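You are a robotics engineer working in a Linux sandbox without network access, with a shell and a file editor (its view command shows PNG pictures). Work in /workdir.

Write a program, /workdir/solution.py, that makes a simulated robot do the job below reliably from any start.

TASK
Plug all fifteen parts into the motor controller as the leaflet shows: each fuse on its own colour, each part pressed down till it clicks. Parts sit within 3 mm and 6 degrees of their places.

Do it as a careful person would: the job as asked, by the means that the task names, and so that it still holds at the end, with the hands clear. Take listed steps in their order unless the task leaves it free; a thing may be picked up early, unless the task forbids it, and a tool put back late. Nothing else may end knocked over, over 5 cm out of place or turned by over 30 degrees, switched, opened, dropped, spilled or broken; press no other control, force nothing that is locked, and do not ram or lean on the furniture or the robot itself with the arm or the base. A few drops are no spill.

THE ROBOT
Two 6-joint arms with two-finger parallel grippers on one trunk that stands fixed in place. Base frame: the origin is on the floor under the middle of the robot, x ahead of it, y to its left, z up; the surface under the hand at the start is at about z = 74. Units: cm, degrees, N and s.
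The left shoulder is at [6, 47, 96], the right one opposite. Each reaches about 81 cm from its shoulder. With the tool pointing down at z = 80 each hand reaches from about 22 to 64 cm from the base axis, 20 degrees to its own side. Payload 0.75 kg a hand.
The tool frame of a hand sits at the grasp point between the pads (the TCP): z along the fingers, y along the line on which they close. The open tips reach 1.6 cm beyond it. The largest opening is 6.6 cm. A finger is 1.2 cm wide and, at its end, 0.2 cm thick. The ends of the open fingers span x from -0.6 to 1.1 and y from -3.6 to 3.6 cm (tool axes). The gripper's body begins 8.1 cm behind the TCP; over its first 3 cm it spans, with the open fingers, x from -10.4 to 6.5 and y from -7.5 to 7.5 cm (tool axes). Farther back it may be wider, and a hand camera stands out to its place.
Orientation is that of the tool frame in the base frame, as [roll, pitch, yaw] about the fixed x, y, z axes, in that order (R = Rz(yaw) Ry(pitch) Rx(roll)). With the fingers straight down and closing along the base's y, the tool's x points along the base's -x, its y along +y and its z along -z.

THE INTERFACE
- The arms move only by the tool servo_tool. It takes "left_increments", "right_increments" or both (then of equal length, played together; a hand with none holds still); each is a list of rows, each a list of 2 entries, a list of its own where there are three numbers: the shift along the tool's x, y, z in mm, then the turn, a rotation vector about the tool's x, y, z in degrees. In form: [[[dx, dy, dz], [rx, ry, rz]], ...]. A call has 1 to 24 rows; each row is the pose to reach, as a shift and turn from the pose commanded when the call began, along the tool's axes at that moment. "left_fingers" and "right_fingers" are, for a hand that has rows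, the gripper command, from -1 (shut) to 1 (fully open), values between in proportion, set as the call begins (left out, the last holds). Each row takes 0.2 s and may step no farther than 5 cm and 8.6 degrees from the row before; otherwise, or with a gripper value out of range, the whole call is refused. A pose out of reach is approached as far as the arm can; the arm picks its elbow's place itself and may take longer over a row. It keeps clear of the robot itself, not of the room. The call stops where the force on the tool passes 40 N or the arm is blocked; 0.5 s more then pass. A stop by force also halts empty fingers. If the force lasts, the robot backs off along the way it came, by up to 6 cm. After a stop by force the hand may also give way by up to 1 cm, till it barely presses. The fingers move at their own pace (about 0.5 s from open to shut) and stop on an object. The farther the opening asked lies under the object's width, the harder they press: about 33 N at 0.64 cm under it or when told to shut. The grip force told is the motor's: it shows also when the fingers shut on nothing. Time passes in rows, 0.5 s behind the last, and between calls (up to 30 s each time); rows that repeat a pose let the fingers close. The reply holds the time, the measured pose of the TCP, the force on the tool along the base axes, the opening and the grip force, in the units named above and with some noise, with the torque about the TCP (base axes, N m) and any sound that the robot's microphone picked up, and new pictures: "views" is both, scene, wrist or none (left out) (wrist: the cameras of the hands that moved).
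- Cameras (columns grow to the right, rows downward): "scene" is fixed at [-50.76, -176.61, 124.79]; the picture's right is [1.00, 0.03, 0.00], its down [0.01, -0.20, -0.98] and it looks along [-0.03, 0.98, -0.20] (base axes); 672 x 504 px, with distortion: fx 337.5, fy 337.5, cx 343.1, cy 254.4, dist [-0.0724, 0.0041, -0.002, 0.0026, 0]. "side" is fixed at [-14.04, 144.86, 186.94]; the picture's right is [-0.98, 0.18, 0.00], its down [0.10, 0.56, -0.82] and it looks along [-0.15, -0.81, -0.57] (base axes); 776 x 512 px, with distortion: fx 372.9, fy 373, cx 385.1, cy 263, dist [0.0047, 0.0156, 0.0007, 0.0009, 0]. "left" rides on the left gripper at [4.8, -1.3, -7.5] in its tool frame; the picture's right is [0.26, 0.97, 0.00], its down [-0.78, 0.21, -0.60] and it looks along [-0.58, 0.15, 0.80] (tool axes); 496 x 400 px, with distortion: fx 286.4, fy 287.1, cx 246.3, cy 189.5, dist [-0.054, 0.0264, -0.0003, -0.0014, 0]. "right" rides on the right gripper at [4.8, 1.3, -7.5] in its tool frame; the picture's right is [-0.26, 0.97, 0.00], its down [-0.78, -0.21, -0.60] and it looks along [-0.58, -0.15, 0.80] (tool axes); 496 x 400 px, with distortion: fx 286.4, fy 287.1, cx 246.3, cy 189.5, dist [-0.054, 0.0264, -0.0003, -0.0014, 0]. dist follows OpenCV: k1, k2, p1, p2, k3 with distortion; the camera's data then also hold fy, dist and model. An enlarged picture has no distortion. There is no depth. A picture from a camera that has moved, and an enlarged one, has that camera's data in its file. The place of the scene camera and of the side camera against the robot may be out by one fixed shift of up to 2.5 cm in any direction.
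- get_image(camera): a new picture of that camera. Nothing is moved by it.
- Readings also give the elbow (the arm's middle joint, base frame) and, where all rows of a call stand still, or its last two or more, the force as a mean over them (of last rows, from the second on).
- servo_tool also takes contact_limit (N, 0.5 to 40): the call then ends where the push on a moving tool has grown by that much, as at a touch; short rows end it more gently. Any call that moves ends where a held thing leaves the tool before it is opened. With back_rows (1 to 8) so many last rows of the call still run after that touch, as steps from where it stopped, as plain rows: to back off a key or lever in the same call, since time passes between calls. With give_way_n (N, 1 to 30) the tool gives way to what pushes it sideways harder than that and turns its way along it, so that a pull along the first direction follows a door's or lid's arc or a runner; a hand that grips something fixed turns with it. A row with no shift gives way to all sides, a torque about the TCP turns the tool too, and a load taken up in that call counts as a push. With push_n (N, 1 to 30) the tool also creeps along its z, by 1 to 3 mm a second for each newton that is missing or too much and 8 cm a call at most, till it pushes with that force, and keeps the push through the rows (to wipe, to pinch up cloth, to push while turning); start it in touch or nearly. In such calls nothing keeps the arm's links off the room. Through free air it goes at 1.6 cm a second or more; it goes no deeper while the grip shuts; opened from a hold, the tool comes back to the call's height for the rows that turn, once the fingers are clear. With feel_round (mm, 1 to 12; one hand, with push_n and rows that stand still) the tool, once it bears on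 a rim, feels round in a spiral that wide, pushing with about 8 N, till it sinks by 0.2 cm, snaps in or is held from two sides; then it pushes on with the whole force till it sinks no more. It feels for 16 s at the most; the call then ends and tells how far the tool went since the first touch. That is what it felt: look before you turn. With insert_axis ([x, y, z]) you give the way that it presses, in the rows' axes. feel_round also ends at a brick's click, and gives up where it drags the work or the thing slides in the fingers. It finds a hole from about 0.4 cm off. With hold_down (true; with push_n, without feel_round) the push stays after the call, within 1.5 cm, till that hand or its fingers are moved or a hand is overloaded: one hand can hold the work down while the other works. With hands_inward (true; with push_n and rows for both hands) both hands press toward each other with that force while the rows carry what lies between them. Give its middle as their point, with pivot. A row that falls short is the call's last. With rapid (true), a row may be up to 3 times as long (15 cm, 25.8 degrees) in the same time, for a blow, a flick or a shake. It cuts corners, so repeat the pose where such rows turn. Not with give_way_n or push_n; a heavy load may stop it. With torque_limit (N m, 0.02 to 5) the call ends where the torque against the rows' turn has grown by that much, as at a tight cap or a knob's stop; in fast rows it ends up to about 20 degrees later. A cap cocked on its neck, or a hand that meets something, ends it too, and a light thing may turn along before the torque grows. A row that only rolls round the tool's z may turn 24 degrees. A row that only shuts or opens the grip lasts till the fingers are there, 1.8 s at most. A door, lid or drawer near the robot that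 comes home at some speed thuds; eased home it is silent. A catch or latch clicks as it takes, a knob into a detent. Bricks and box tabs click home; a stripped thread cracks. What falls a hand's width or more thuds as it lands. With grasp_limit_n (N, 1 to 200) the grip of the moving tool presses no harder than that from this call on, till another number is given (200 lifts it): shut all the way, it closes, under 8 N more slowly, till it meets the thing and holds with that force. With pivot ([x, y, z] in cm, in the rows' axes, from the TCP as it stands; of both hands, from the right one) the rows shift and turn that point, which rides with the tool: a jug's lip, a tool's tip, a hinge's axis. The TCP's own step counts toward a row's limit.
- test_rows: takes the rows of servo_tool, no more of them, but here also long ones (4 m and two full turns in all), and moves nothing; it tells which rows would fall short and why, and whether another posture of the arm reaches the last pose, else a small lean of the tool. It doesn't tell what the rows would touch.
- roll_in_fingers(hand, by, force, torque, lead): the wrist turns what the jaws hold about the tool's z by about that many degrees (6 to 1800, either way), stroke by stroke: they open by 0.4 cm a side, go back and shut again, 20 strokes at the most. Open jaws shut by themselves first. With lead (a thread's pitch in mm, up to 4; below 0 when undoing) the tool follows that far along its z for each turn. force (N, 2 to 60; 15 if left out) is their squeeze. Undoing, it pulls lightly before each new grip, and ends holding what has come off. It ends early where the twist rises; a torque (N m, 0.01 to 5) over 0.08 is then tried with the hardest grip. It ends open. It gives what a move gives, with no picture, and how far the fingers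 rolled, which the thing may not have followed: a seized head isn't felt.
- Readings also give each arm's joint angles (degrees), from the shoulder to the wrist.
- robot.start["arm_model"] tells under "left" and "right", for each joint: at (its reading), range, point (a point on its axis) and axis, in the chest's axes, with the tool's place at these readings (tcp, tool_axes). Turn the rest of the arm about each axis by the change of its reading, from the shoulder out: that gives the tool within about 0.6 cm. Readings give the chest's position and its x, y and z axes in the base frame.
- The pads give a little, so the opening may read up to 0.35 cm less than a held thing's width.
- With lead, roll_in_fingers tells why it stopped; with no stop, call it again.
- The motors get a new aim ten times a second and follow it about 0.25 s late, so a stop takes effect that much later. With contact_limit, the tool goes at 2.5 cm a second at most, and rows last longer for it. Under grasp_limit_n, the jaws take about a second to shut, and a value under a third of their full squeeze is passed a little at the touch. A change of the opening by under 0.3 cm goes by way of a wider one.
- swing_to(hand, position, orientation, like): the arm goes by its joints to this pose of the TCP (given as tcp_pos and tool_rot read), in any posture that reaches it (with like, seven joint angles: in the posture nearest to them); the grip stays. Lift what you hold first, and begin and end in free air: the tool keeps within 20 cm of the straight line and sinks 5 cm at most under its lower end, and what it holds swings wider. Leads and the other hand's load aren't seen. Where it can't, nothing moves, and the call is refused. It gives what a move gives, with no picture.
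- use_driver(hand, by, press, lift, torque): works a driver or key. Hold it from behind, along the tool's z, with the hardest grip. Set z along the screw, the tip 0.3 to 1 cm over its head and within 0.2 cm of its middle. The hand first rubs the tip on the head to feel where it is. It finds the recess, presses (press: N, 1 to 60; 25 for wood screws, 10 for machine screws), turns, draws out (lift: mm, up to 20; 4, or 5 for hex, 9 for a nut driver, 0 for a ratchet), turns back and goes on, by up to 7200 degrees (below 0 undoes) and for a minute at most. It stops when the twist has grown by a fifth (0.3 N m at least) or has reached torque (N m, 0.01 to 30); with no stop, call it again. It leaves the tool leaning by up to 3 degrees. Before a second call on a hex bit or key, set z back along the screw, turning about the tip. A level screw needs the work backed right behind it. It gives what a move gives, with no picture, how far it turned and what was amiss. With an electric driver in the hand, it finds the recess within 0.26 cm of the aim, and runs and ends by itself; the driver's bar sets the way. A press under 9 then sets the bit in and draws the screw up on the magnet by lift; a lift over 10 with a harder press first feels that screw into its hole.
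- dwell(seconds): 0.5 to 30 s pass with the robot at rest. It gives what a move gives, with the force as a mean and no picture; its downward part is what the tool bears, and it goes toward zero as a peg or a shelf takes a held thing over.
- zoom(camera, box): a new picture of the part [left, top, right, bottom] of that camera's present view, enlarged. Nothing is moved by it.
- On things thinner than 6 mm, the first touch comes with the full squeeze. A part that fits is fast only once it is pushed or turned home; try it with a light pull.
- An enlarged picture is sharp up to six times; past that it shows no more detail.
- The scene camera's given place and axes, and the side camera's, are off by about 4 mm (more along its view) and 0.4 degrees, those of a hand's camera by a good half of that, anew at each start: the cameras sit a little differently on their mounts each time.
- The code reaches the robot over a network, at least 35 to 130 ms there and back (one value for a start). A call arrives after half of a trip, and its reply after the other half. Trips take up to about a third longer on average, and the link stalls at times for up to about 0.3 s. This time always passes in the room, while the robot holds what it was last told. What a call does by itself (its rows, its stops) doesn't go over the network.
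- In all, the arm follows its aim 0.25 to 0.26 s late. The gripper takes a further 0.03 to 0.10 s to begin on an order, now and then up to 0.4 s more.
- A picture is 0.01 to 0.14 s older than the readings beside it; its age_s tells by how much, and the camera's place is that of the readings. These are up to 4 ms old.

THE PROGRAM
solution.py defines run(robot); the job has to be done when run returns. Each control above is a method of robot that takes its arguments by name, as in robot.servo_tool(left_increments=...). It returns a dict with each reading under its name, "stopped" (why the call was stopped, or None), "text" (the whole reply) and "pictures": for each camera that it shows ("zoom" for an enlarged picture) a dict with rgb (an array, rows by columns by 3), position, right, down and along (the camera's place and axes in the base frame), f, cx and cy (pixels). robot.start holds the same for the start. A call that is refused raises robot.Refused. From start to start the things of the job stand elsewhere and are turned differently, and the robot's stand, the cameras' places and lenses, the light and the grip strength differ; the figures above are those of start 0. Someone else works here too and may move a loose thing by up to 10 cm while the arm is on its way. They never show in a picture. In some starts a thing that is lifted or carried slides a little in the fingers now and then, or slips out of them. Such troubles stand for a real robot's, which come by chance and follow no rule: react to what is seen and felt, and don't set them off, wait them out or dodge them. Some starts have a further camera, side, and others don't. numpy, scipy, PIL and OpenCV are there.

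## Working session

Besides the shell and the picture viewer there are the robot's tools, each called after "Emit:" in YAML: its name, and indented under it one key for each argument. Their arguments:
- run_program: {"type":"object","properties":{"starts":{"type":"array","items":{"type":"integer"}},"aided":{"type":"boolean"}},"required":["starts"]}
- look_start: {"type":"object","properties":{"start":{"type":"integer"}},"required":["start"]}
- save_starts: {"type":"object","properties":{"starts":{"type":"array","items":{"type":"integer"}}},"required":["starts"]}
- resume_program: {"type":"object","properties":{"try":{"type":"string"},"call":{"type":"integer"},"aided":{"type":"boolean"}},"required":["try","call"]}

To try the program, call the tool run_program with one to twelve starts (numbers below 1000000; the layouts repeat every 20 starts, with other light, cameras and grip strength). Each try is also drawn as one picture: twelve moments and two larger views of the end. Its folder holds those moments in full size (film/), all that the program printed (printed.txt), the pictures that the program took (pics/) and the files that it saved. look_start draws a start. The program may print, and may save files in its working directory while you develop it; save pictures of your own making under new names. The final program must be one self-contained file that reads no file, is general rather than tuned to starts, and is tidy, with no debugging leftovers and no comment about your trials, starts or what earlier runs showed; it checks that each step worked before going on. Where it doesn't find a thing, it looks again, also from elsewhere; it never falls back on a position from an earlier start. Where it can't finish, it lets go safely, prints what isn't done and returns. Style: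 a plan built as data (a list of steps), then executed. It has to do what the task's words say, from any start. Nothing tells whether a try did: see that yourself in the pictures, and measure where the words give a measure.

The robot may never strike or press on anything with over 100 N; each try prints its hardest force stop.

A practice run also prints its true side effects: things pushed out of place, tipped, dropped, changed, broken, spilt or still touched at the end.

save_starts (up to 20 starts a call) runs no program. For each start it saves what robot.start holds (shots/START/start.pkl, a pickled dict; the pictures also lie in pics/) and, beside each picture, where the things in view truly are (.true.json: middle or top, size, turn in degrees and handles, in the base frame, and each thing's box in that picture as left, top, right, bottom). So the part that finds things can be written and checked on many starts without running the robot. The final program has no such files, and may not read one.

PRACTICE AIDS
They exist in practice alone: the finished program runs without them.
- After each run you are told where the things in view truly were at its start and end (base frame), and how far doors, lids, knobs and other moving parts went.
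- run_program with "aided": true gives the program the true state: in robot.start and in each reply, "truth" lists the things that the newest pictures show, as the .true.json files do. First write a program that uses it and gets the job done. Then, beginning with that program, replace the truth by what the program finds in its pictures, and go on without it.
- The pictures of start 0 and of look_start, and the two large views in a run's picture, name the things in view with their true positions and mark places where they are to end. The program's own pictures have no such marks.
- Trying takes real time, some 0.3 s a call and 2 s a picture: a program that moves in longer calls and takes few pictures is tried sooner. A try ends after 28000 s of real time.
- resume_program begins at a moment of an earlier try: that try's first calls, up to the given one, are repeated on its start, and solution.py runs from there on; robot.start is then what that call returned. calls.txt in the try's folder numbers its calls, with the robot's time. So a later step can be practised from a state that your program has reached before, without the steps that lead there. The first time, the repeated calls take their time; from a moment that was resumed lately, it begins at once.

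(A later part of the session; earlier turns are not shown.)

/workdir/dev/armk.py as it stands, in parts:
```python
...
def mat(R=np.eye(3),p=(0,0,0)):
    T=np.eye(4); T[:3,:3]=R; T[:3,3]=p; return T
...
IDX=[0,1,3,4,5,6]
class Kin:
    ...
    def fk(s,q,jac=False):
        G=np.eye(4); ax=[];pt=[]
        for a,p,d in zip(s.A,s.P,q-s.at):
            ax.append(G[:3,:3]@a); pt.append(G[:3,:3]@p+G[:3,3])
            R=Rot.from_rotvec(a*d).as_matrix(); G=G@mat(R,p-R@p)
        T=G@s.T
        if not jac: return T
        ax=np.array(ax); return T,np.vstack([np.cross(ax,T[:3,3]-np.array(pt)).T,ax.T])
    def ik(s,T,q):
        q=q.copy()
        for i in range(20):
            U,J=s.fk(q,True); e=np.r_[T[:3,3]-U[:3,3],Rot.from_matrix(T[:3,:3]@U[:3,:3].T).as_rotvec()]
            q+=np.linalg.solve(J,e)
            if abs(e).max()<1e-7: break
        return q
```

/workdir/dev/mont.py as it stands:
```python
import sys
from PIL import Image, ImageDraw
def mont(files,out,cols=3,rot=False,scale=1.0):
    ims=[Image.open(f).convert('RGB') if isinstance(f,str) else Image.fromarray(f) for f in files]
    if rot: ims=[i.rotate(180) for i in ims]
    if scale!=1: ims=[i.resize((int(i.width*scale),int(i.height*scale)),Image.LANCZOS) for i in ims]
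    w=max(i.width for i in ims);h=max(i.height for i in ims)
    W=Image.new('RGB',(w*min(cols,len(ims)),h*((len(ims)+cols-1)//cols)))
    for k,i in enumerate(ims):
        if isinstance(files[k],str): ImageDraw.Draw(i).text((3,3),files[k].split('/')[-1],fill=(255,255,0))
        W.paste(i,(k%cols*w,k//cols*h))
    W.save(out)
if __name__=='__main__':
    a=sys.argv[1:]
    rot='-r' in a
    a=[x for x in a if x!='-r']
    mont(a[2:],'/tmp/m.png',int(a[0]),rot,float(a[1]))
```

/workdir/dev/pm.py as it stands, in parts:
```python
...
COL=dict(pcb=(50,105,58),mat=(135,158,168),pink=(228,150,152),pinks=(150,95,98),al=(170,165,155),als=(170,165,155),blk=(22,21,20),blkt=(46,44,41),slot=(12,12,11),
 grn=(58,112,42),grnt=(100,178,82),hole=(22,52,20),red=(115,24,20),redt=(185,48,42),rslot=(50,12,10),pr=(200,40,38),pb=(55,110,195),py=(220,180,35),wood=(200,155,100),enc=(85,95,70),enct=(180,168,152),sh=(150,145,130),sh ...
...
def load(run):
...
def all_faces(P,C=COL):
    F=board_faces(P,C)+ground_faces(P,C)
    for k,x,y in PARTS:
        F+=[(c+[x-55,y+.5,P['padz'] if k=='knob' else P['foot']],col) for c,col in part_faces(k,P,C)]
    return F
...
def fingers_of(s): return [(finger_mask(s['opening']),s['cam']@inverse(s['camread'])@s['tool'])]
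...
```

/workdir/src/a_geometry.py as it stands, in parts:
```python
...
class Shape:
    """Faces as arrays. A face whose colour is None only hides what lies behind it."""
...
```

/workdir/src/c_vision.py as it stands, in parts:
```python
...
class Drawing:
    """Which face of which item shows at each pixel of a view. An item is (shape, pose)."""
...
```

View /tmp/m.png

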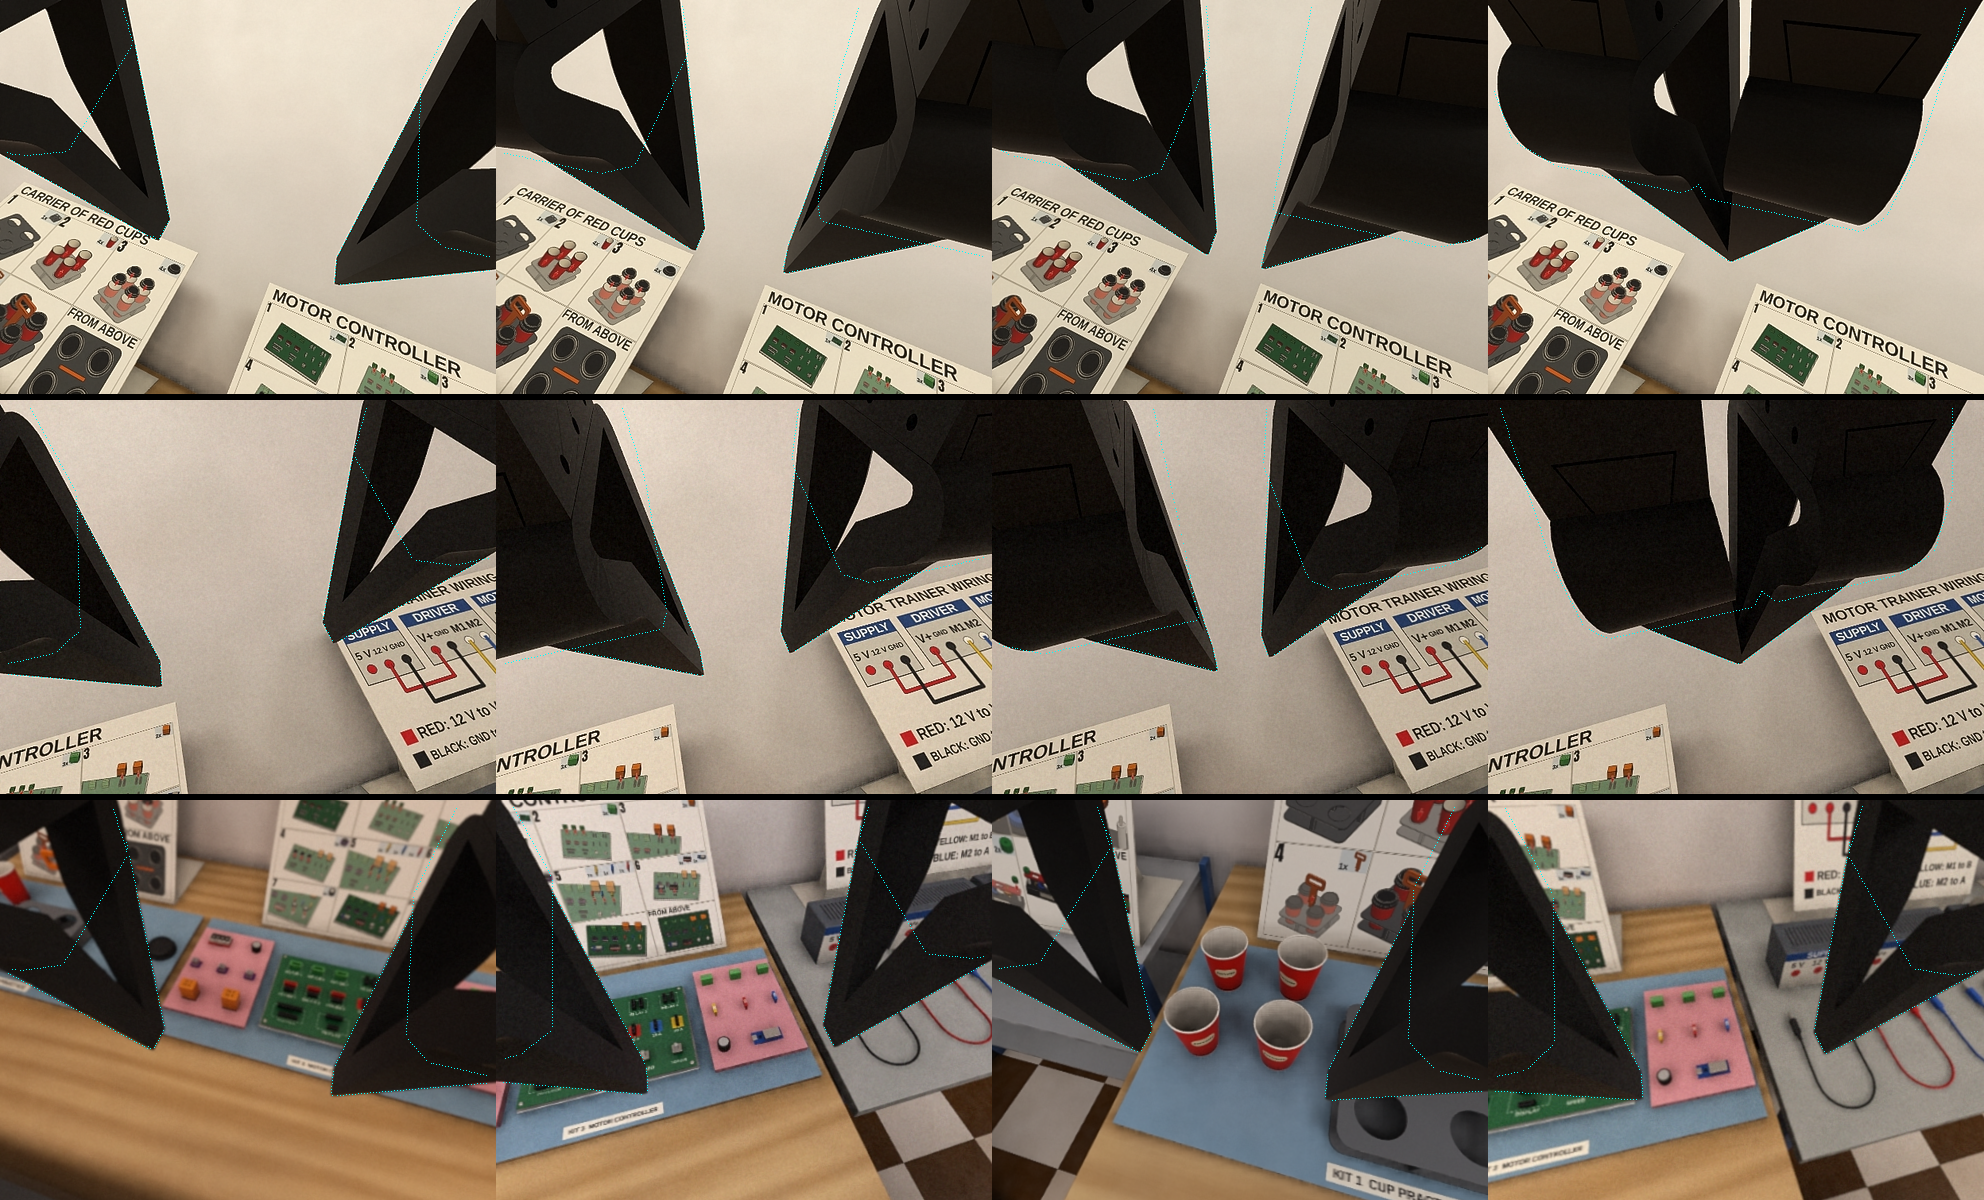

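```bash
cd /workdir && cat > /tmp/col.py <<'EOF'
exec(open('/workdir/dev/pm.py').read())
P,cams=pickle.load(open('dev/ba1.pkl','rb'))
print({k:round(float(v),3) for k,v in P.items()})
print(type(cams), len(cams), list(cams)[:3] if isinstance(cams,dict) else '')
S=load('004_start1')+load('005_start1')
names={v:k for k,v in COL.items()}
F=all_faces(P); A=Shape(F); acc={}
for s in S:
    key=(s['run'],s['i'])
    if key not in cams: continue
    s['cam']=cams[key]
    for v in s['views']:
        v.camera=s['cam']; d=Drawing(v,[(A,np.eye(4))]+fingers_of(s))
        f=d.face.astype(np.float32); k=np.ones((5,5),np.uint8); ok=(cv2.erode(f,k)==cv2.dilate(f,k))
        g=d.colours[len(F)-1]/np.array(F[-1][1])
        for i in np.unique(d.face[ok]):
            if 0<=i<len(F) and F[i][1]:
                m=ok&(d.face==i)
                if m.sum()>8: acc.setdefault(names[F[i][1]],[]).append(np.r_[np.median(v.rgb[m],0)])
for k,v in acc.items(): v=np.array(v); print(k,COL[k],len(v),np.median(v,0).round(),np.percentile(v.sum(1),[15,85]).round())
EOF
python3 /tmp/col.py; cd runs/005_start1/pics && python3 /workdir/dev/mont.py -r 4 1 025_zoom.png 026_zoom.png 029_zoom.png 033_zoom.png 070_zoom.png 071_zoom.png 074_zoom.png 078_zoom.png ../../004_start1/pics/048_zoom.png ../../004_start1/pics/049_zoom.png ../../004_start1/pics/058_zoom.png ../../004_start1/pics/016_zoom.png
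```

```text
{'pcbx': 17.062, 'pcby': 24.462, 'matz': -1.351, 'alz': -0.8, 'alx': 17.0, 'aly': 25.0, 'rowm': 5.826, 'rowd': 0.395, 'rowp': -4.843, 'c1': 9.232, 'c2': 5.012, 'c3': 0.793, 'rowr': 5.831, 'r1': -4.423, 'r2': -9.654, 'rowf': 0.586, 'f1': -3.618, 'f2': -7.037, 'f3': -10.443, 'yp': 8.206, 'yd': 0.785, 'rowk': -4.848, 'k1': -5.012, 'k2': -9.838, 'mx': 1.106, 'my': 2.079, 'mh': 0.905, 'mix': 0.634, 'miy': 1.648, 'h': 0.89, 'dgap': 0.64, 'dw': 0.625, 'dl1': 2.333, 'dl2': 1.828, 'wall': 0.214, 'pgap': 0.901, 'pl1': 4.388, 'pl2': 3.368, 'sgap': 1.03, 'sl1': 2.848, 'sl2': 1.828, 'rgap': 0.653, 'rw': 0.615, 'rl': 1.88, 'fw': 0.552, 'fl': 1.837, 'fsx': 0.463, 'fsl': 0.546, 'fpx': 2.25, 'fpy': 1.825, 'ex': 1.363, 'eh': 0.901, 'sd': 0.604, 'sh': 1.901, 'padx': 1.069, 'padl': 21.011, 'padw': 14.781, 'padyl': 21.999, 'padyr': -22.004, 'padz': -0.366, 'foot': -0.95, 'tx': 1.188, 'ty': 2.071, 'tz0': 0.672, 'tz1': 2.291, 'rx': 2.007, 'ry': 2.637, 'rz0': 0.628, 'rz1': 1.094, 'rz2': 3.97, 'rbx': 1.955, 'rby': 2.691, 'vx': 1.535, 'vy': 2.102, 'vz0': 0.663, 'vz1': 0.999, 'vhx': 1.059, 'vhy': 1.212, 'vhz': 2.07, 'vhcx': 0.044, 'vrx': 0.786, 'vrw': 0.162, 'vrl': 2.126, 'ux': 1.846, 'uy': 0.463, 'uz0': 0.664, 'uz1': 1.827, 'qx': 2.184, 'qy': 4.747, 'qz0': 0.738, 'qz1': 1.045, 'qsx': 1.567, 'qsy': 2.565, 'qsc': -0.706, 'qsz': 1.599, 'qux': 0.812, 'quy': 0.796, 'quc': 2.095, 'quz': 1.306, 'qcy': 1.13, 'qcw': 0.53, 'qpc': -0.005, 'sx': 2.566, 'sy': 4.602, 'sz0': 0.68, 'sz1': 1.035, 'sbx': 1.927, 'sby': 4.208, 'sbz': 1.793, 'sbc': 0.332, 'stx': 1.681, 'sty': 3.987, 'kd': 1.963, 'kz': 1.652, 'kc': 1.524}
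<class 'dict'> 27 [('004_start1', 5), ('004_start1', 9), ('004_start1', 13)]
pcb (50, 105, 58) 43 [54. 91. 55.] [180. 229.]
grn (58, 112, 42) 59 [34. 75. 29.] [111. 170.]
blk (22, 21, 20) 235 [16. 16. 12.] [33. 65.]
red (115, 24, 20) 61 [65. 10.  6.] [ 67. 100.]
pr (200, 40, 38) 18 [160.  42.  34.] [205. 261.]
pb (55, 110, 195) 14 [ 38.  80. 131.] [232. 272.]
py (220, 180, 35) 16 [168. 128.  18.] [290. 360.]
enct (180, 168, 152) 15 [149. 135. 116.] [378. 461.]
mat (135, 158, 168) 54 [124. 144. 152.] [334. 494.]
pinks (150, 95, 98) 34 [96. 61. 60.] [178. 287.]
pink (228, 150, 152) 51 [212. 141. 136.] [412. 564.]
blut (25, 65, 150) 12 [ 34.  60. 112.] [172. 229.]
tint (175, 165, 155) 21 [144. 130. 113.] [369. 437.]
redt (185, 48, 42) 22 [184.  42.  33.] [212. 275.]
rslot (50, 12, 10) 19 [76.  9.  6.] [ 72. 100.]
blkt (46, 44, 41) 72 [43. 39. 34.] [104. 137.]
slot (12, 12, 11) 56 [10.  9.  7.] [13. 35.]
sht (205, 195, 180) 12 [188. 176. 162.] [484. 564.]
hole (22, 52, 20) 32 [24. 56. 20.] [ 76. 128.]
tin (130, 125, 125) 6 [60. 46. 55.] [137. 186.]
kn (28, 24, 24) 61 [30. 21. 19.] [56. 83.]
sh (150, 145, 130) 4 [153. 145. 124.] [396. 442.]
fred (150, 25, 25) 12 [112.  20.  17.] [135. 183.]
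knt (48, 44, 44) 8 [40. 34. 30.] [ 88. 110.]
cap (185, 180, 175) 22 [169. 159. 140.] [429. 536.]
plug (62, 115, 48) 53 [50. 76. 34.] [140. 193.]
fyellow (170, 125, 20) 14 [124.  76.  22.] [199. 289.]
fyellowt (220, 180, 45) 8 [204. 160.  32.] [385. 412.]
hs (140, 125, 125) 52 [107.  74.  83.] [230. 300.]
grnt (100, 178, 82) 12 [100. 176.  84.] [315. 380.]
wht (170, 160, 150) 16 [136. 113.  97.] [286. 396.]
scr (38, 35, 33) 21 [37. 33. 28.] [ 85. 158.]
ora (175, 95, 20) 32 [166.  84.  47.] [214. 383.]
dred (115, 25, 25) 6 [72. 31. 30.] [ 87. 228.]
dredt (170, 40, 38) 9 [136.  31.  24.] [170. 203.]
pur (60, 22, 80) 11 [50. 23. 25.] [ 69. 176.]
purt (90, 35, 125) 27 [76. 35. 87.] [166. 222.]
hst (150, 140, 135) 33 [132. 114. 102.] [312. 418.]
plugt (100, 165, 85) 34 [ 82. 128.  66.] [242. 313.]
orat (235, 135, 25) 17 [214. 119.  28.] [331. 381.]
fredt (200, 45, 45) 9 [172.  37.  29.] [224. 252.]
fblue (35, 65, 135) 13 [57. 48. 80.] [164. 226.]
fbluet (60, 105, 190) 9 [ 42.  84. 141.] [238. 280.]
blu (15, 40, 95) 1 [21. 14. 19.] [54. 54.]
```

View /tmp/m.png

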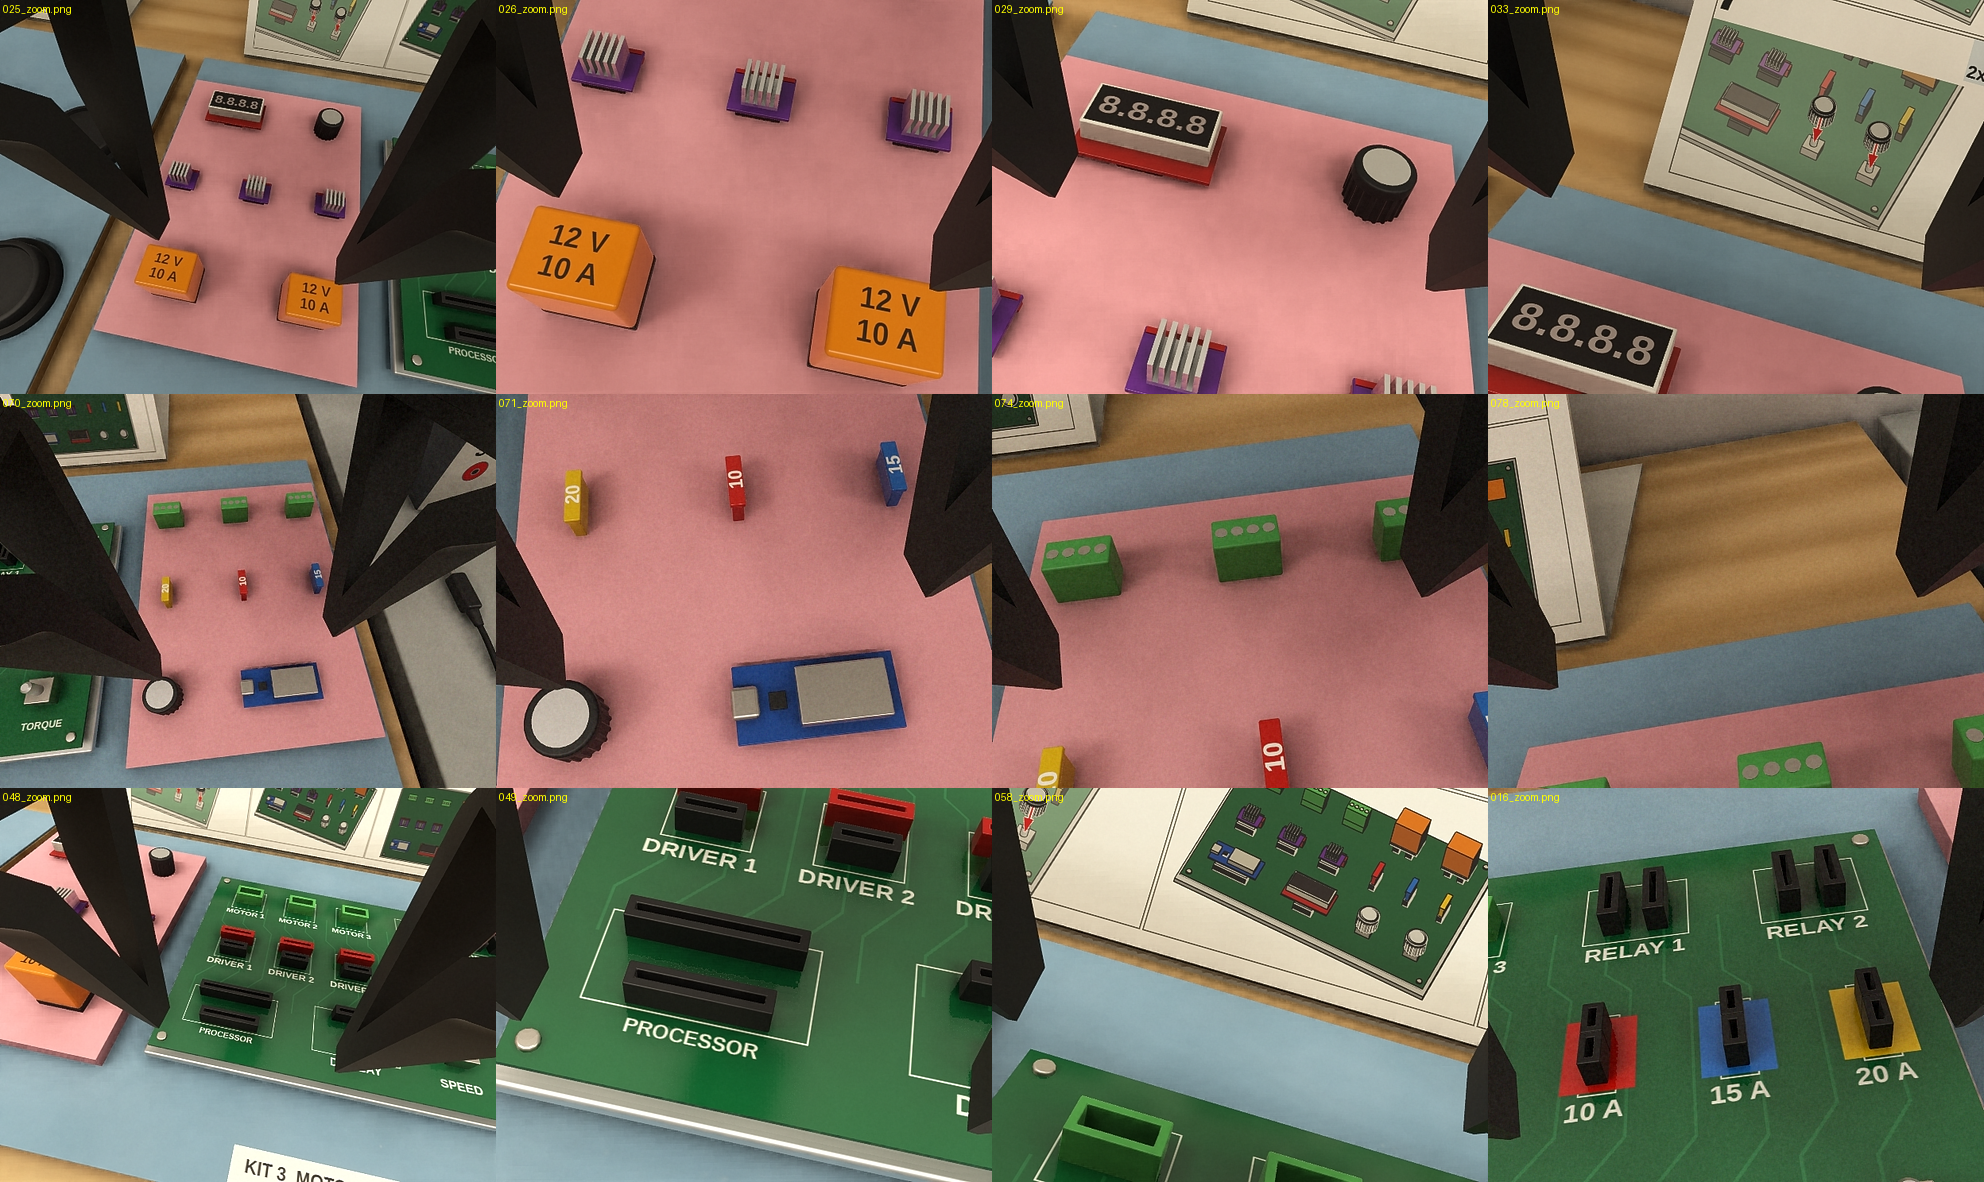

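```bash
cd /workdir && sed -n '/^def run/,$p' solution.py && python3 -c "
import pickle
L=pickle.load(open('runs/007_start1/log.pkl','rb'))
print(len(L), type(L[0]), len(L[0]))
print(L[10][-1]['text'] if isinstance(L[10][-1],dict) else L[10])
"; ls runs/007_start1; python3 -c "import matplotlib; print(matplotlib.__version__)"
```

```text
def run(robot):
    np.set_printoptions(precision=2,suppress=True,linewidth=170)
    b=Bot(robot); h='left'; K=Kin(robot.start,h)
    b.goto(h,[38,35,100],it=1)
    b.goto(h,[58,6,87],ori(42,-20),it=1)
    C=[mat(ori(42,-20),[60,5,86])]
    rot=Rot.from_matrix(C[0][:3,:3]).as_euler('xyz',degrees=True)
    rep=b.call('swing_to',hand=h,position=[60,5,86],orientation=list(map(float,rot)))
    q0=K.ik(C[0],np.radians(rep[h+'_joint angles'])[IDX])
    def send(qs):
        rows=[]
        for q in qs:
            T=K.fk(q); D=np.linalg.inv(C[0])@T
            rows.append([list(map(float,D[:3,3]*10)),list(map(float,Rot.from_matrix(D[:3,:3]).as_rotvec(degrees=True)))])
        C[0]=T
        return b.call('servo_tool',**{h+'_increments':rows})
    def dith(q,amp,n=10,hold=2):
        return [q+np.radians(amp)*(1-i/n)*(-1)**i for i in range(n) for _ in range(hold)]+[q]*2
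    r=send(dith(q0,np.array([.5,1.6,-1.2,.6,-.6,.6])))
    J=K.fk(q0,True)[1]
    for j,st in ((0,.05),(1,.2),(2,.15),(3,.1),(4,.1)):
        q=q0.copy(); p0=np.array(b.last[h+'_tcp_pos']); out=[]; off=[]
        for sg,n in ((1,10),(-1,20),(1,10)):
            for i in range(n):
                q[j]+=np.radians(st*sg); r=send([q])
                d=np.array(r[h+'_tcp_pos'])-p0; a=d@J[:3,j]/(J[:3,j]@J[:3,j])
                out.append(np.degrees(a)); off.append(np.linalg.norm(d-a*J[:3,j]))
        print('joint',j,'step',st,'lever',np.linalg.norm(J[:3,j])); print(np.array(out)); print(np.array(off))
        r=send(dith(q0,np.array([.5,1.6,-1.2,.6,-.6,.6])))
    rng=np.random.default_rng(0)
    for amp,n,hold in (([.5,1.6,-1.2,.6,-.6,.6],10,2),([.5,1.6,-1.2,.6,-.6,.6],20,1),([.8,2.2,-2,1,-1,1],20,1)):
        E=[]
        for i in range(10):
            T=mat(ori(42,-20),np.array([60,5,86])+rng.uniform(-.5,.5,3))
            r=send(dith(K.ik(T,q0),np.array(amp),n,hold)); E.append(np.r_[r[h+'_tcp_pos']-T[:3,3],r[h+'_wrist_force']])
        print(amp,n,hold,np.mean(E,0),np.std(E,0))
    dump()
239 <class 'tuple'> 3
t: 18.3
left_tcp_pos: [59.52, 4.99, 84.44]
left_tool_rot: [179.1, 40.4, 159.3]
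left_wrist_force: [-8.6, 9.1, 1.2]
left_wrist_torque: [-0.23, -0.09, -0.09]
left_opening: 6.59
left_grip_force: 0.1
left_joint angles: [42.4, 53.0, 0.0, 55.8, -25.6, 35.9, 38.1]
left_elbow: [26.31, 28.39, 109.3]
right_tcp_pos: [30.45, -73.71, 102.05]
right_tool_rot: [178.8, -1.1, 179.9]
right_wrist_force: [0.6, -1.0, -0.5]
right_wrist_torque: [0.03, 0.05, 0.0]
right_opening: 6.59
right_grip_force: 0.0
right_joint angles: [-47.5, 2.0, 0.0, 95.2, 0.0, 84.5, -47.4]
right_elbow: [10.69, -52.21, 125.79]
left joints allow a turn about the tool's z of: [210.0, -130.0]
chest position: [0.0, 0.0, 95.99]
chest axes: [[1.0, 0.0, 0.0], [0.0, 1.0, 0.0], [0.0, 0.0, 1.0]]
calls.txt
film
film.png
log.pkl
pics
printed.txt
solution.pyTraceback (most recent call last):
  File "<string>", line 1, in <module>
    import matplotlib; print(matplotlib.__version__)
    ^^^^^^^^^^^^^^^^^
ModuleNotFoundError: No module named 'matplotlib'
```

```bash
cd /workdir && cat > /tmp/an.py <<'EOF'
import sys,pickle; sys.path.insert(0,'dev')
from armk import *
np.set_printoptions(precision=2,suppress=True,linewidth=200)
L=pickle.load(open('runs/007_start1/log.pkl','rb')); st=pickle.load(open('shots/1/start.pkl','rb')); h='left'; K=Kin(st,h); C=None
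for i,(n,k,r) in enumerate(L):
    if n=='swing_to': C=mat(Rot.from_euler('xyz',k['orientation'],degrees=True).as_matrix(),k['position']); q00=K.ik(C,np.radians(r[h+'_joint angles'])[IDX])
    elif C is not None:
        d,v=k[h+'_increments'][-1]; C=C@mat(Rot.from_rotvec(v,degrees=True).as_matrix(),np.array(d)/10)
    else: continue
    q=np.radians(r[h+'_joint angles'])[IDX]; qc=K.ik(C,q); T,J=K.fk(q,True)
    tau=J.T@np.r_[np.array(r[h+'_wrist_force'])/100,r[h+'_wrist_torque']]
    if 3<i<130 and (i%2==0 or 44<i<86): print(i,np.degrees(qc-q00)[:3],np.degrees(qc-q),tau, r[h+'_tcp_pos'])
EOF
python3 /tmp/an.py
```

```text
4 [ 0.05 -0.    0.  ] [ 0.03 -1.15 -0.78 -0.11  0.1   0.17] [-0.19  1.25  0.43 -0.01 -0.16 -0.03] [59.61, 5.36, 84.08]
6 [ 0.15  0.   -0.  ] [ 0.13 -1.15 -0.58 -0.11 -0.2   0.17] [ 0.12  2.03  2.97  0.24  1.43 -0.08] [59.61, 5.37, 84.12]
8 [ 0.25 -0.    0.  ] [ 0.13 -1.25 -0.18 -0.11 -0.5   0.17] [-1.26  1.71  3.24  0.03  1.88 -0.08] [59.66, 5.25, 84.36]
10 [ 0.35  0.   -0.  ] [ 0.03 -1.25  0.02 -0.11 -0.5   0.07] [-1.17  0.41  2.4   0.12  1.66  0.05] [59.52, 4.99, 84.44]
12 [ 0.45 -0.    0.  ] [ 0.13 -1.25  0.02 -0.11 -0.5   0.07] [-0.7   0.1   0.93  0.05  0.58  0.04] [59.52, 4.98, 84.45]
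14 [ 0.45  0.   -0.  ] [ 0.13 -1.15  0.02 -0.21 -0.5   0.37] [ 0.81 -0.56 -1.17 -0.06 -0.65 -0.05] [59.48, 4.97, 84.43]
16 [ 0.35  0.   -0.  ] [ 0.03 -1.25  0.02 -0.41 -0.5   0.57] [-0.26 -0.2   0.21 -0.16  0.36 -0.09] [59.47, 4.94, 84.43]
18 [ 0.25  0.   -0.  ] [-0.07 -1.15 -0.08 -0.41 -0.3   0.57] [ 1.22 -0.83 -2.1  -0.05 -1.35 -0.03] [59.46, 4.92, 84.41]
20 [ 0.15  0.   -0.  ] [-0.07 -1.15 -0.08 -0.51 -0.3   0.67] [ 1.03 -0.32 -1.19 -0.04 -0.81 -0.07] [59.5, 4.99, 84.36]
22 [ 0.05  0.   -0.  ] [-0.07 -1.15 -0.18 -0.61 -0.3   0.77] [ 0.5  -0.65 -1.57 -0.17 -0.89 -0.07] [59.54, 5.12, 84.34]
24 [-0.05  0.   -0.  ] [-0.17 -1.15 -0.18 -0.41 -0.4   0.27] [ 0.8  -0.29 -1.1   0.11 -0.92  0.05] [59.59, 5.17, 84.34]
26 [-0.15  0.   -0.  ] [-0.07 -1.15 -0.38 -0.41 -0.4   0.27] [ 0.54 -0.56 -1.92 -0.13 -1.23 -0.03] [59.65, 5.37, 84.25]
28 [-0.25  0.   -0.  ] [-0.17 -1.15 -0.38 -0.41 -0.4   0.27] [ 1.14 -0.32 -1.61  0.03 -1.12  0.01] [59.7, 5.43, 84.23]
30 [-0.35  0.   -0.  ] [-0.07 -1.15 -0.38 -0.61 -0.4   0.57] [ 0.85  1.1   0.68  0.13  0.16 -0.06] [59.76, 5.54, 84.21]
32 [-0.45  0.   -0.  ] [-0.07 -1.15 -0.38 -0.31 -0.3   0.27] [ 1.02 -0.47 -1.41  0.08 -0.87  0.04] [59.91, 5.65, 84.26]
34 [-0.45  0.   -0.  ] [-0.07 -1.15 -0.38  0.39 -0.2  -0.53] [ 0.31  0.95  0.93  0.1   0.25 -0.03] [60.04, 5.7, 84.33]
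36 [-0.35  0.   -0.  ] [ 0.03 -1.15 -0.38 -0.11 -0.2   0.17] [-0.03  0.62  0.68 -0.01  0.4  -0.05] [59.97, 5.63, 84.3]
38 [-0.25  0.   -0.  ] [ 0.13 -1.15 -0.38 -0.11 -0.2   0.17] [-0.25 -0.25 -0.1  -0.03  0.07  0.03] [59.98, 5.63, 84.31]
40 [-0.15  0.   -0.  ] [ 0.23 -1.15 -0.28 -0.11 -0.2   0.17] [-1.25  0.95  2.36  0.04  1.49 -0.01] [59.99, 5.62, 84.33]
42 [-0.05  0.   -0.  ] [ 0.13 -1.15 -0.28  0.09 -0.2  -0.23] [-0.81  0.02  0.62  0.04  0.47  0.1 ] [59.85, 5.42, 84.38]
44 [ 0.  0. -0.] [-0.02 -1.95 -0.08 -0.91 -0.2   0.87] [ 1.4   0.53 -2.65  0.08 -2.18  0.06] [59.54, 5.24, 83.5]
45 [ 0.   0.2 -0. ] [-0.02 -1.75 -0.18 -0.11 -0.2  -0.13] [ 0.93  0.28 -2.82  0.02 -2.43  0.09] [59.63, 5.33, 83.57]
46 [ 0.   0.4 -0. ] [-0.02 -1.45 -0.48  0.19 -0.2  -0.43] [ 0.62  0.59 -2.47 -0.04 -1.94  0.06] [59.58, 5.43, 83.43]
47 [ 0.   0.6 -0. ] [-0.02 -1.35 -0.38 -0.51 -0.3   0.47] [-0.32  2.04  3.04  0.16  1.54 -0.08] [59.51, 5.37, 83.37]
48 [ 0.   0.8 -0. ] [-0.02 -1.05 -0.38 -0.51 -0.3   0.57] [0.13 0.41 0.68 0.15 0.53 0.06] [59.5, 5.35, 83.38]
49 [ 0.  1. -0.] [-0.02 -0.85 -0.58 -0.11  0.3   0.17] [ 0.38 -1.31 -2.06 -0.09 -1.03  0.04] [59.56, 5.32, 83.4]
50 [ 0.   1.2 -0. ] [-0.02 -0.65 -0.58 -0.11  0.3   0.17] [-0.34 -0.65  0.17  0.01  0.23  0.05] [59.56, 5.32, 83.39]
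51 [ 0.   1.4 -0. ] [-0.02 -0.45 -0.58  0.09  0.3  -0.13] [-0.3  -1.64 -1.25 -0.11 -0.28  0.05] [59.58, 5.35, 83.43]
52 [ 0.   1.6 -0. ] [-0.02 -0.55 -0.48 -0.51 -0.2   0.37] [-1.07  0.73  3.73  0.12  2.54 -0.01] [59.46, 5.4, 83.08]
53 [ 0.   1.8 -0. ] [-0.02 -0.35 -0.58 -0.21  0.1   0.17] [ 0.35 -2.65 -2.04 -0.1  -0.63  0.05] [59.49, 5.39, 83.07]
54 [ 0.  2. -0.] [-0.02 -0.55 -0.48 -0.01 -0.1   0.17] [-1.   -0.83  1.91  0.08  1.61  0.04] [59.44, 5.5, 82.68]
55 [ 0.   1.8 -0. ] [-0.02 -0.85 -0.18 -0.11 -0.5   0.17] [-1.33 -0.63  2.7  -0.06  2.19 -0.07] [59.47, 5.53, 82.71]
56 [ 0.   1.6 -0. ] [-0.02 -0.95 -0.18 -0.11 -0.5   0.07] [-0.88 -0.24  0.56 -0.    0.62  0.06] [59.47, 5.53, 82.7]
57 [ 0.   1.4 -0. ] [-0.02 -1.25  0.22 -0.21 -0.9   0.27] [-1.13  1.38  3.33  0.1   2.07 -0.03] [59.52, 5.48, 82.81]
58 [ 0.   1.2 -0. ] [-0.02 -1.45  0.32 -0.41 -0.9   0.37] [-0.19 -0.21 -0.04 -0.09  0.23 -0.03] [59.54, 5.45, 82.91]
59 [ 0.  1. -0.] [-0.02 -1.65  0.42 -0.51 -0.9   0.37] [ 0.25  2.36  2.45  0.19  1.03 -0.09] [59.54, 5.44, 82.91]
60 [ 0.   0.8 -0. ] [-0.02 -1.85  0.32 -0.01 -0.9   0.07] [ 0.69  0.87 -0.04  0.2  -0.39  0.06] [59.6, 5.48, 82.95]
61 [ 0.   0.6 -0. ] [-0.02 -1.95 -0.08 -0.51 -0.2   0.37] [ 1.54  0.87 -2.81 -0.07 -2.36 -0.05] [59.5, 5.37, 82.79]
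62 [ 0.   0.4 -0. ] [-0.02 -2.15 -0.08 -0.31 -0.3   0.27] [ 1.12  1.39 -2.46  0.05 -2.22  0.04] [59.52, 5.41, 82.8]
63 [ 0.   0.2 -0. ] [-0.02 -2.35 -0.08 -0.31 -0.5   0.27] [ 0.38  3.26  0.27  0.1  -0.96 -0.02] [59.48, 5.47, 82.81]
64 [ 0.  0. -0.] [-0.02 -2.45 -0.08 -0.31 -0.3   0.17] [ 0.9   1.84 -3.04 -0.02 -2.75  0.05] [59.53, 5.39, 82.95]
65 [ 0.  -0.2 -0. ] [-0.02 -2.55 -0.08 -0.31 -0.4   0.17] [ 0.71  2.51 -0.91 -0.   -1.65 -0.06] [59.54, 5.4, 83.04]
66 [ 0.  -0.4 -0. ] [-0.02 -2.75  0.02 -0.61 -0.7   0.57] [ 0.62  4.32  1.39  0.25 -0.47 -0.04] [59.49, 5.4, 83.06]
67 [ 0.  -0.6 -0. ] [-0.02 -2.55 -0.08  0.09 -0.1  -0.13] [ 1.35  1.51 -3.16  0.01 -2.82  0.05] [59.68, 5.33, 83.57]
68 [ 0.  -0.8 -0. ] [-0.02 -2.55 -0.08  0.09 -0.1  -0.13] [ 0.79  2.59 -1.64 -0.05 -2.2  -0.05] [59.72, 5.3, 83.81]
69 [ 0. -1. -0.] [-0.02 -2.55 -0.18 -0.21 -0.4   0.17] [ 1.91  1.87 -2.76  0.1  -2.73  0.01] [59.65, 5.31, 83.92]
70 [-0.  -1.2 -0. ] [-0.02 -2.55 -0.28 -0.11 -0.2   0.07] [ 1.46  3.07 -1.22  0.12 -2.11 -0.05] [59.71, 5.28, 84.21]
71 [ 0.  -1.4 -0. ] [-0.02 -2.35 -0.28 -0.11 -0.1   0.07] [ 0.99  2.11 -2.88 -0.09 -2.75 -0.02] [59.75, 5.24, 84.6]
72 [ 0.  -1.6 -0. ] [-0.02 -2.55 -0.28 -0.21 -0.1   0.17] [ 0.92  3.05 -0.63  0.11 -1.6  -0.03] [59.75, 5.22, 84.62]
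73 [ 0.  -1.8 -0. ] [-0.02 -2.25 -0.38 -0.31 -0.2   0.17] [ 1.77  1.53 -3.31  0.03 -3.06  0.01] [59.78, 5.19, 85.14]
74 [-0. -2. -0.] [-0.02 -2.45 -0.38 -0.31 -0.2   0.17] [ 1.43  2.92 -0.69  0.14 -1.71 -0.06] [59.78, 5.18, 85.16]
75 [ 0.  -1.8 -0. ] [-0.02 -2.25 -0.38 -0.31 -0.2   0.17] [ 1.13  1.78 -1.24  0.17 -1.47  0.07] [59.78, 5.18, 85.19]
76 [ 0.  -1.6 -0. ] [-0.02 -1.95 -0.58 -0.11  0.2  -0.13] [ 0.87  0.3  -3.43 -0.09 -2.56  0.06] [59.78, 5.18, 85.15]
77 [ 0.  -1.4 -0. ] [-0.02 -1.75 -0.68  0.29  0.2  -0.43] [ 0.58  1.39 -1.27  0.08 -1.58  0.04] [59.84, 5.2, 85.18]
78 [ 0.  -1.2 -0. ] [-0.02 -1.55 -0.68  0.39  0.2  -0.53] [ 0.75  0.58 -1.32  0.06 -1.16  0.04] [59.85, 5.21, 85.2]
79 [ 0. -1. -0.] [-0.02 -1.35 -0.48  0.09 -0.2  -0.33] [-0.6   2.54  3.33  0.16  1.65 -0.08] [59.82, 5.27, 85.18]
80 [ 0.  -0.8 -0. ] [-0.02 -1.05 -0.58  0.19  0.   -0.33] [ 0.45 -1.32 -2.71 -0.11 -1.49  0.07] [59.82, 5.23, 85.21]
81 [ 0.  -0.6 -0. ] [-0.02 -0.95 -0.58  0.19  0.   -0.33] [ 0.47 -0.37 -0.76 -0.02 -0.5  -0.02] [59.83, 5.23, 85.21]
82 [ 0.  -0.4 -0. ] [-0.02 -0.75 -0.58  0.19 -0.3  -0.33] [-1.45  0.19  2.7  -0.05  1.95 -0.06] [59.81, 5.3, 85.17]
83 [ 0.  -0.2 -0. ] [-0.02 -0.55 -0.58  0.29 -0.2  -0.53] [-0.08 -1.36 -0.64 -0.04  0.12  0.05] [59.82, 5.31, 85.19]
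84 [ 0.  0. -0.] [-0.02 -0.35 -0.58  0.49  0.1  -0.73] [-0.41 -2.13 -0.74 -0.09  0.28  0.07] [59.87, 5.25, 85.26]
85 [ 0.  0. -0.] [-0.12 -1.65 -0.28  0.19 -0.2  -0.33] [-0.2   0.81 -0.34  0.02 -0.64  0.05] [59.64, 5.28, 83.85]
86 [0.   0.   0.15] [-0.12 -1.55 -0.33  0.39 -0.1  -0.33] [ 0.74 -0.75 -2.75 -0.08 -1.75  0.06] [59.6, 5.37, 83.78]
88 [0.   0.   0.45] [-0.12 -1.55 -0.03  0.29  0.   -0.53] [ 0.46  0.73 -0.69 -0.   -0.95 -0.03] [59.59, 5.33, 83.78]
90 [0.   0.   0.75] [-0.12 -1.55 -0.23  0.29 -0.1  -0.63] [ 0.66  0.38 -0.73 -0.04 -0.89 -0.08] [59.43, 5.45, 83.5]
92 [0.   0.   1.05] [-0.12 -1.45 -0.43  0.19  0.   -0.43] [ 1.29 -0.11 -1.94 -0.05 -1.38 -0.05] [59.28, 5.56, 83.23]
94 [0.   0.   1.35] [-0.12 -1.45 -0.13 -0.51 -0.1   0.37] [ 0.04 -0.57 -1.21 -0.06 -0.76  0.04] [59.19, 5.51, 83.18]
96 [0.   0.   1.35] [-0.12 -1.45 -0.13 -0.31 -0.1   0.27] [-0.07  1.3   1.16  0.09  0.32 -0.04] [59.21, 5.54, 83.19]
98 [0.   0.   1.05] [-0.12 -1.45 -0.33 -0.11 -0.3   0.17] [-0.07  0.86  0.69  0.12  0.42  0.05] [59.24, 5.61, 83.23]
100 [0.   0.   0.75] [-0.12 -1.45 -0.23 -0.21 -0.5   0.27] [-0.82  2.39  3.    0.11  1.47 -0.06] [59.34, 5.52, 83.42]
102 [0.   0.   0.45] [-0.12 -1.45 -0.53  0.09  0.1  -0.23] [ 1.06  1.51  0.11  0.14 -0.56 -0.04] [59.43, 5.38, 83.61]
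104 [0.   0.   0.15] [-0.02 -1.45 -0.73 -0.01 -0.2   0.17] [0.13 1.72 1.16 0.25 0.24 0.07] [59.43, 5.41, 83.63]
106 [ 0.    0.   -0.15] [-0.02 -1.45 -0.63 -0.11 -0.1   0.07] [ 0.92  0.47 -1.42 -0.09 -1.15 -0.09] [59.53, 5.31, 83.87]
108 [ 0.    0.   -0.45] [-0.02 -1.45 -0.83 -0.11 -0.3   0.07] [-0.36  3.38  3.14  0.2   1.26 -0.06] [59.56, 5.33, 83.9]
110 [ 0.    0.   -0.75] [-0.02 -1.45 -1.13  0.09 -0.2  -0.03] [ 0.22  2.57  2.42  0.23  1.03 -0.04] [59.61, 5.31, 83.98]
112 [ 0.    0.   -1.05] [-0.02 -1.45 -0.83  0.19 -0.3  -0.13] [-0.04  2.27  2.47  0.28  1.11  0.02] [59.81, 5.19, 84.38]
114 [ 0.    0.   -1.35] [-0.02 -1.45 -0.93 -0.01 -0.3  -0.23] [-0.21  2.21  1.64  0.22  0.67  0.06] [59.83, 5.11, 84.48]
116 [ 0.    0.   -1.35] [-0.02 -1.45 -0.73 -0.01 -0.4  -0.23] [0.26 1.47 0.91 0.22 0.22 0.05] [59.92, 5.06, 84.67]
118 [ 0.    0.   -1.05] [-0.02 -1.35 -0.63  0.29  0.   -0.73] [ 0.18 -0.62 -2.44 -0.13 -1.52  0.03] [59.95, 5.03, 84.69]
120 [ 0.    0.   -0.75] [-0.02 -1.35 -0.43 -0.31  0.1   0.17] [ 0.77 -0.14 -1.72  0.   -1.32  0.02] [59.83, 4.97, 84.56]
122 [ 0.    0.   -0.45] [-0.02 -1.35 -0.63 -0.31  0.1   0.27] [ 0.08  1.25  0.97  0.04  0.2  -0.07] [59.69, 5.1, 84.28]
124 [ 0.    0.   -0.15] [-0.02 -1.25 -0.73 -0.41  0.3   0.37] [ 1.17 -0.05 -2.5   0.   -1.8   0.03] [59.58, 5.16, 84.12]
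126 [ 0.  0. -0.] [-0.12 -1.25 -1.08 -0.01  0.1   0.07] [-0.22  1.37  1.56  0.05  0.88 -0.06] [59.42, 5.36, 83.77]
128 [ 0.  0. -0.] [-0.12 -1.25 -1.08  0.19  0.2   0.07] [-0.43  1.2   1.25  0.06  0.75 -0.01] [59.44, 5.35, 83.81]
```

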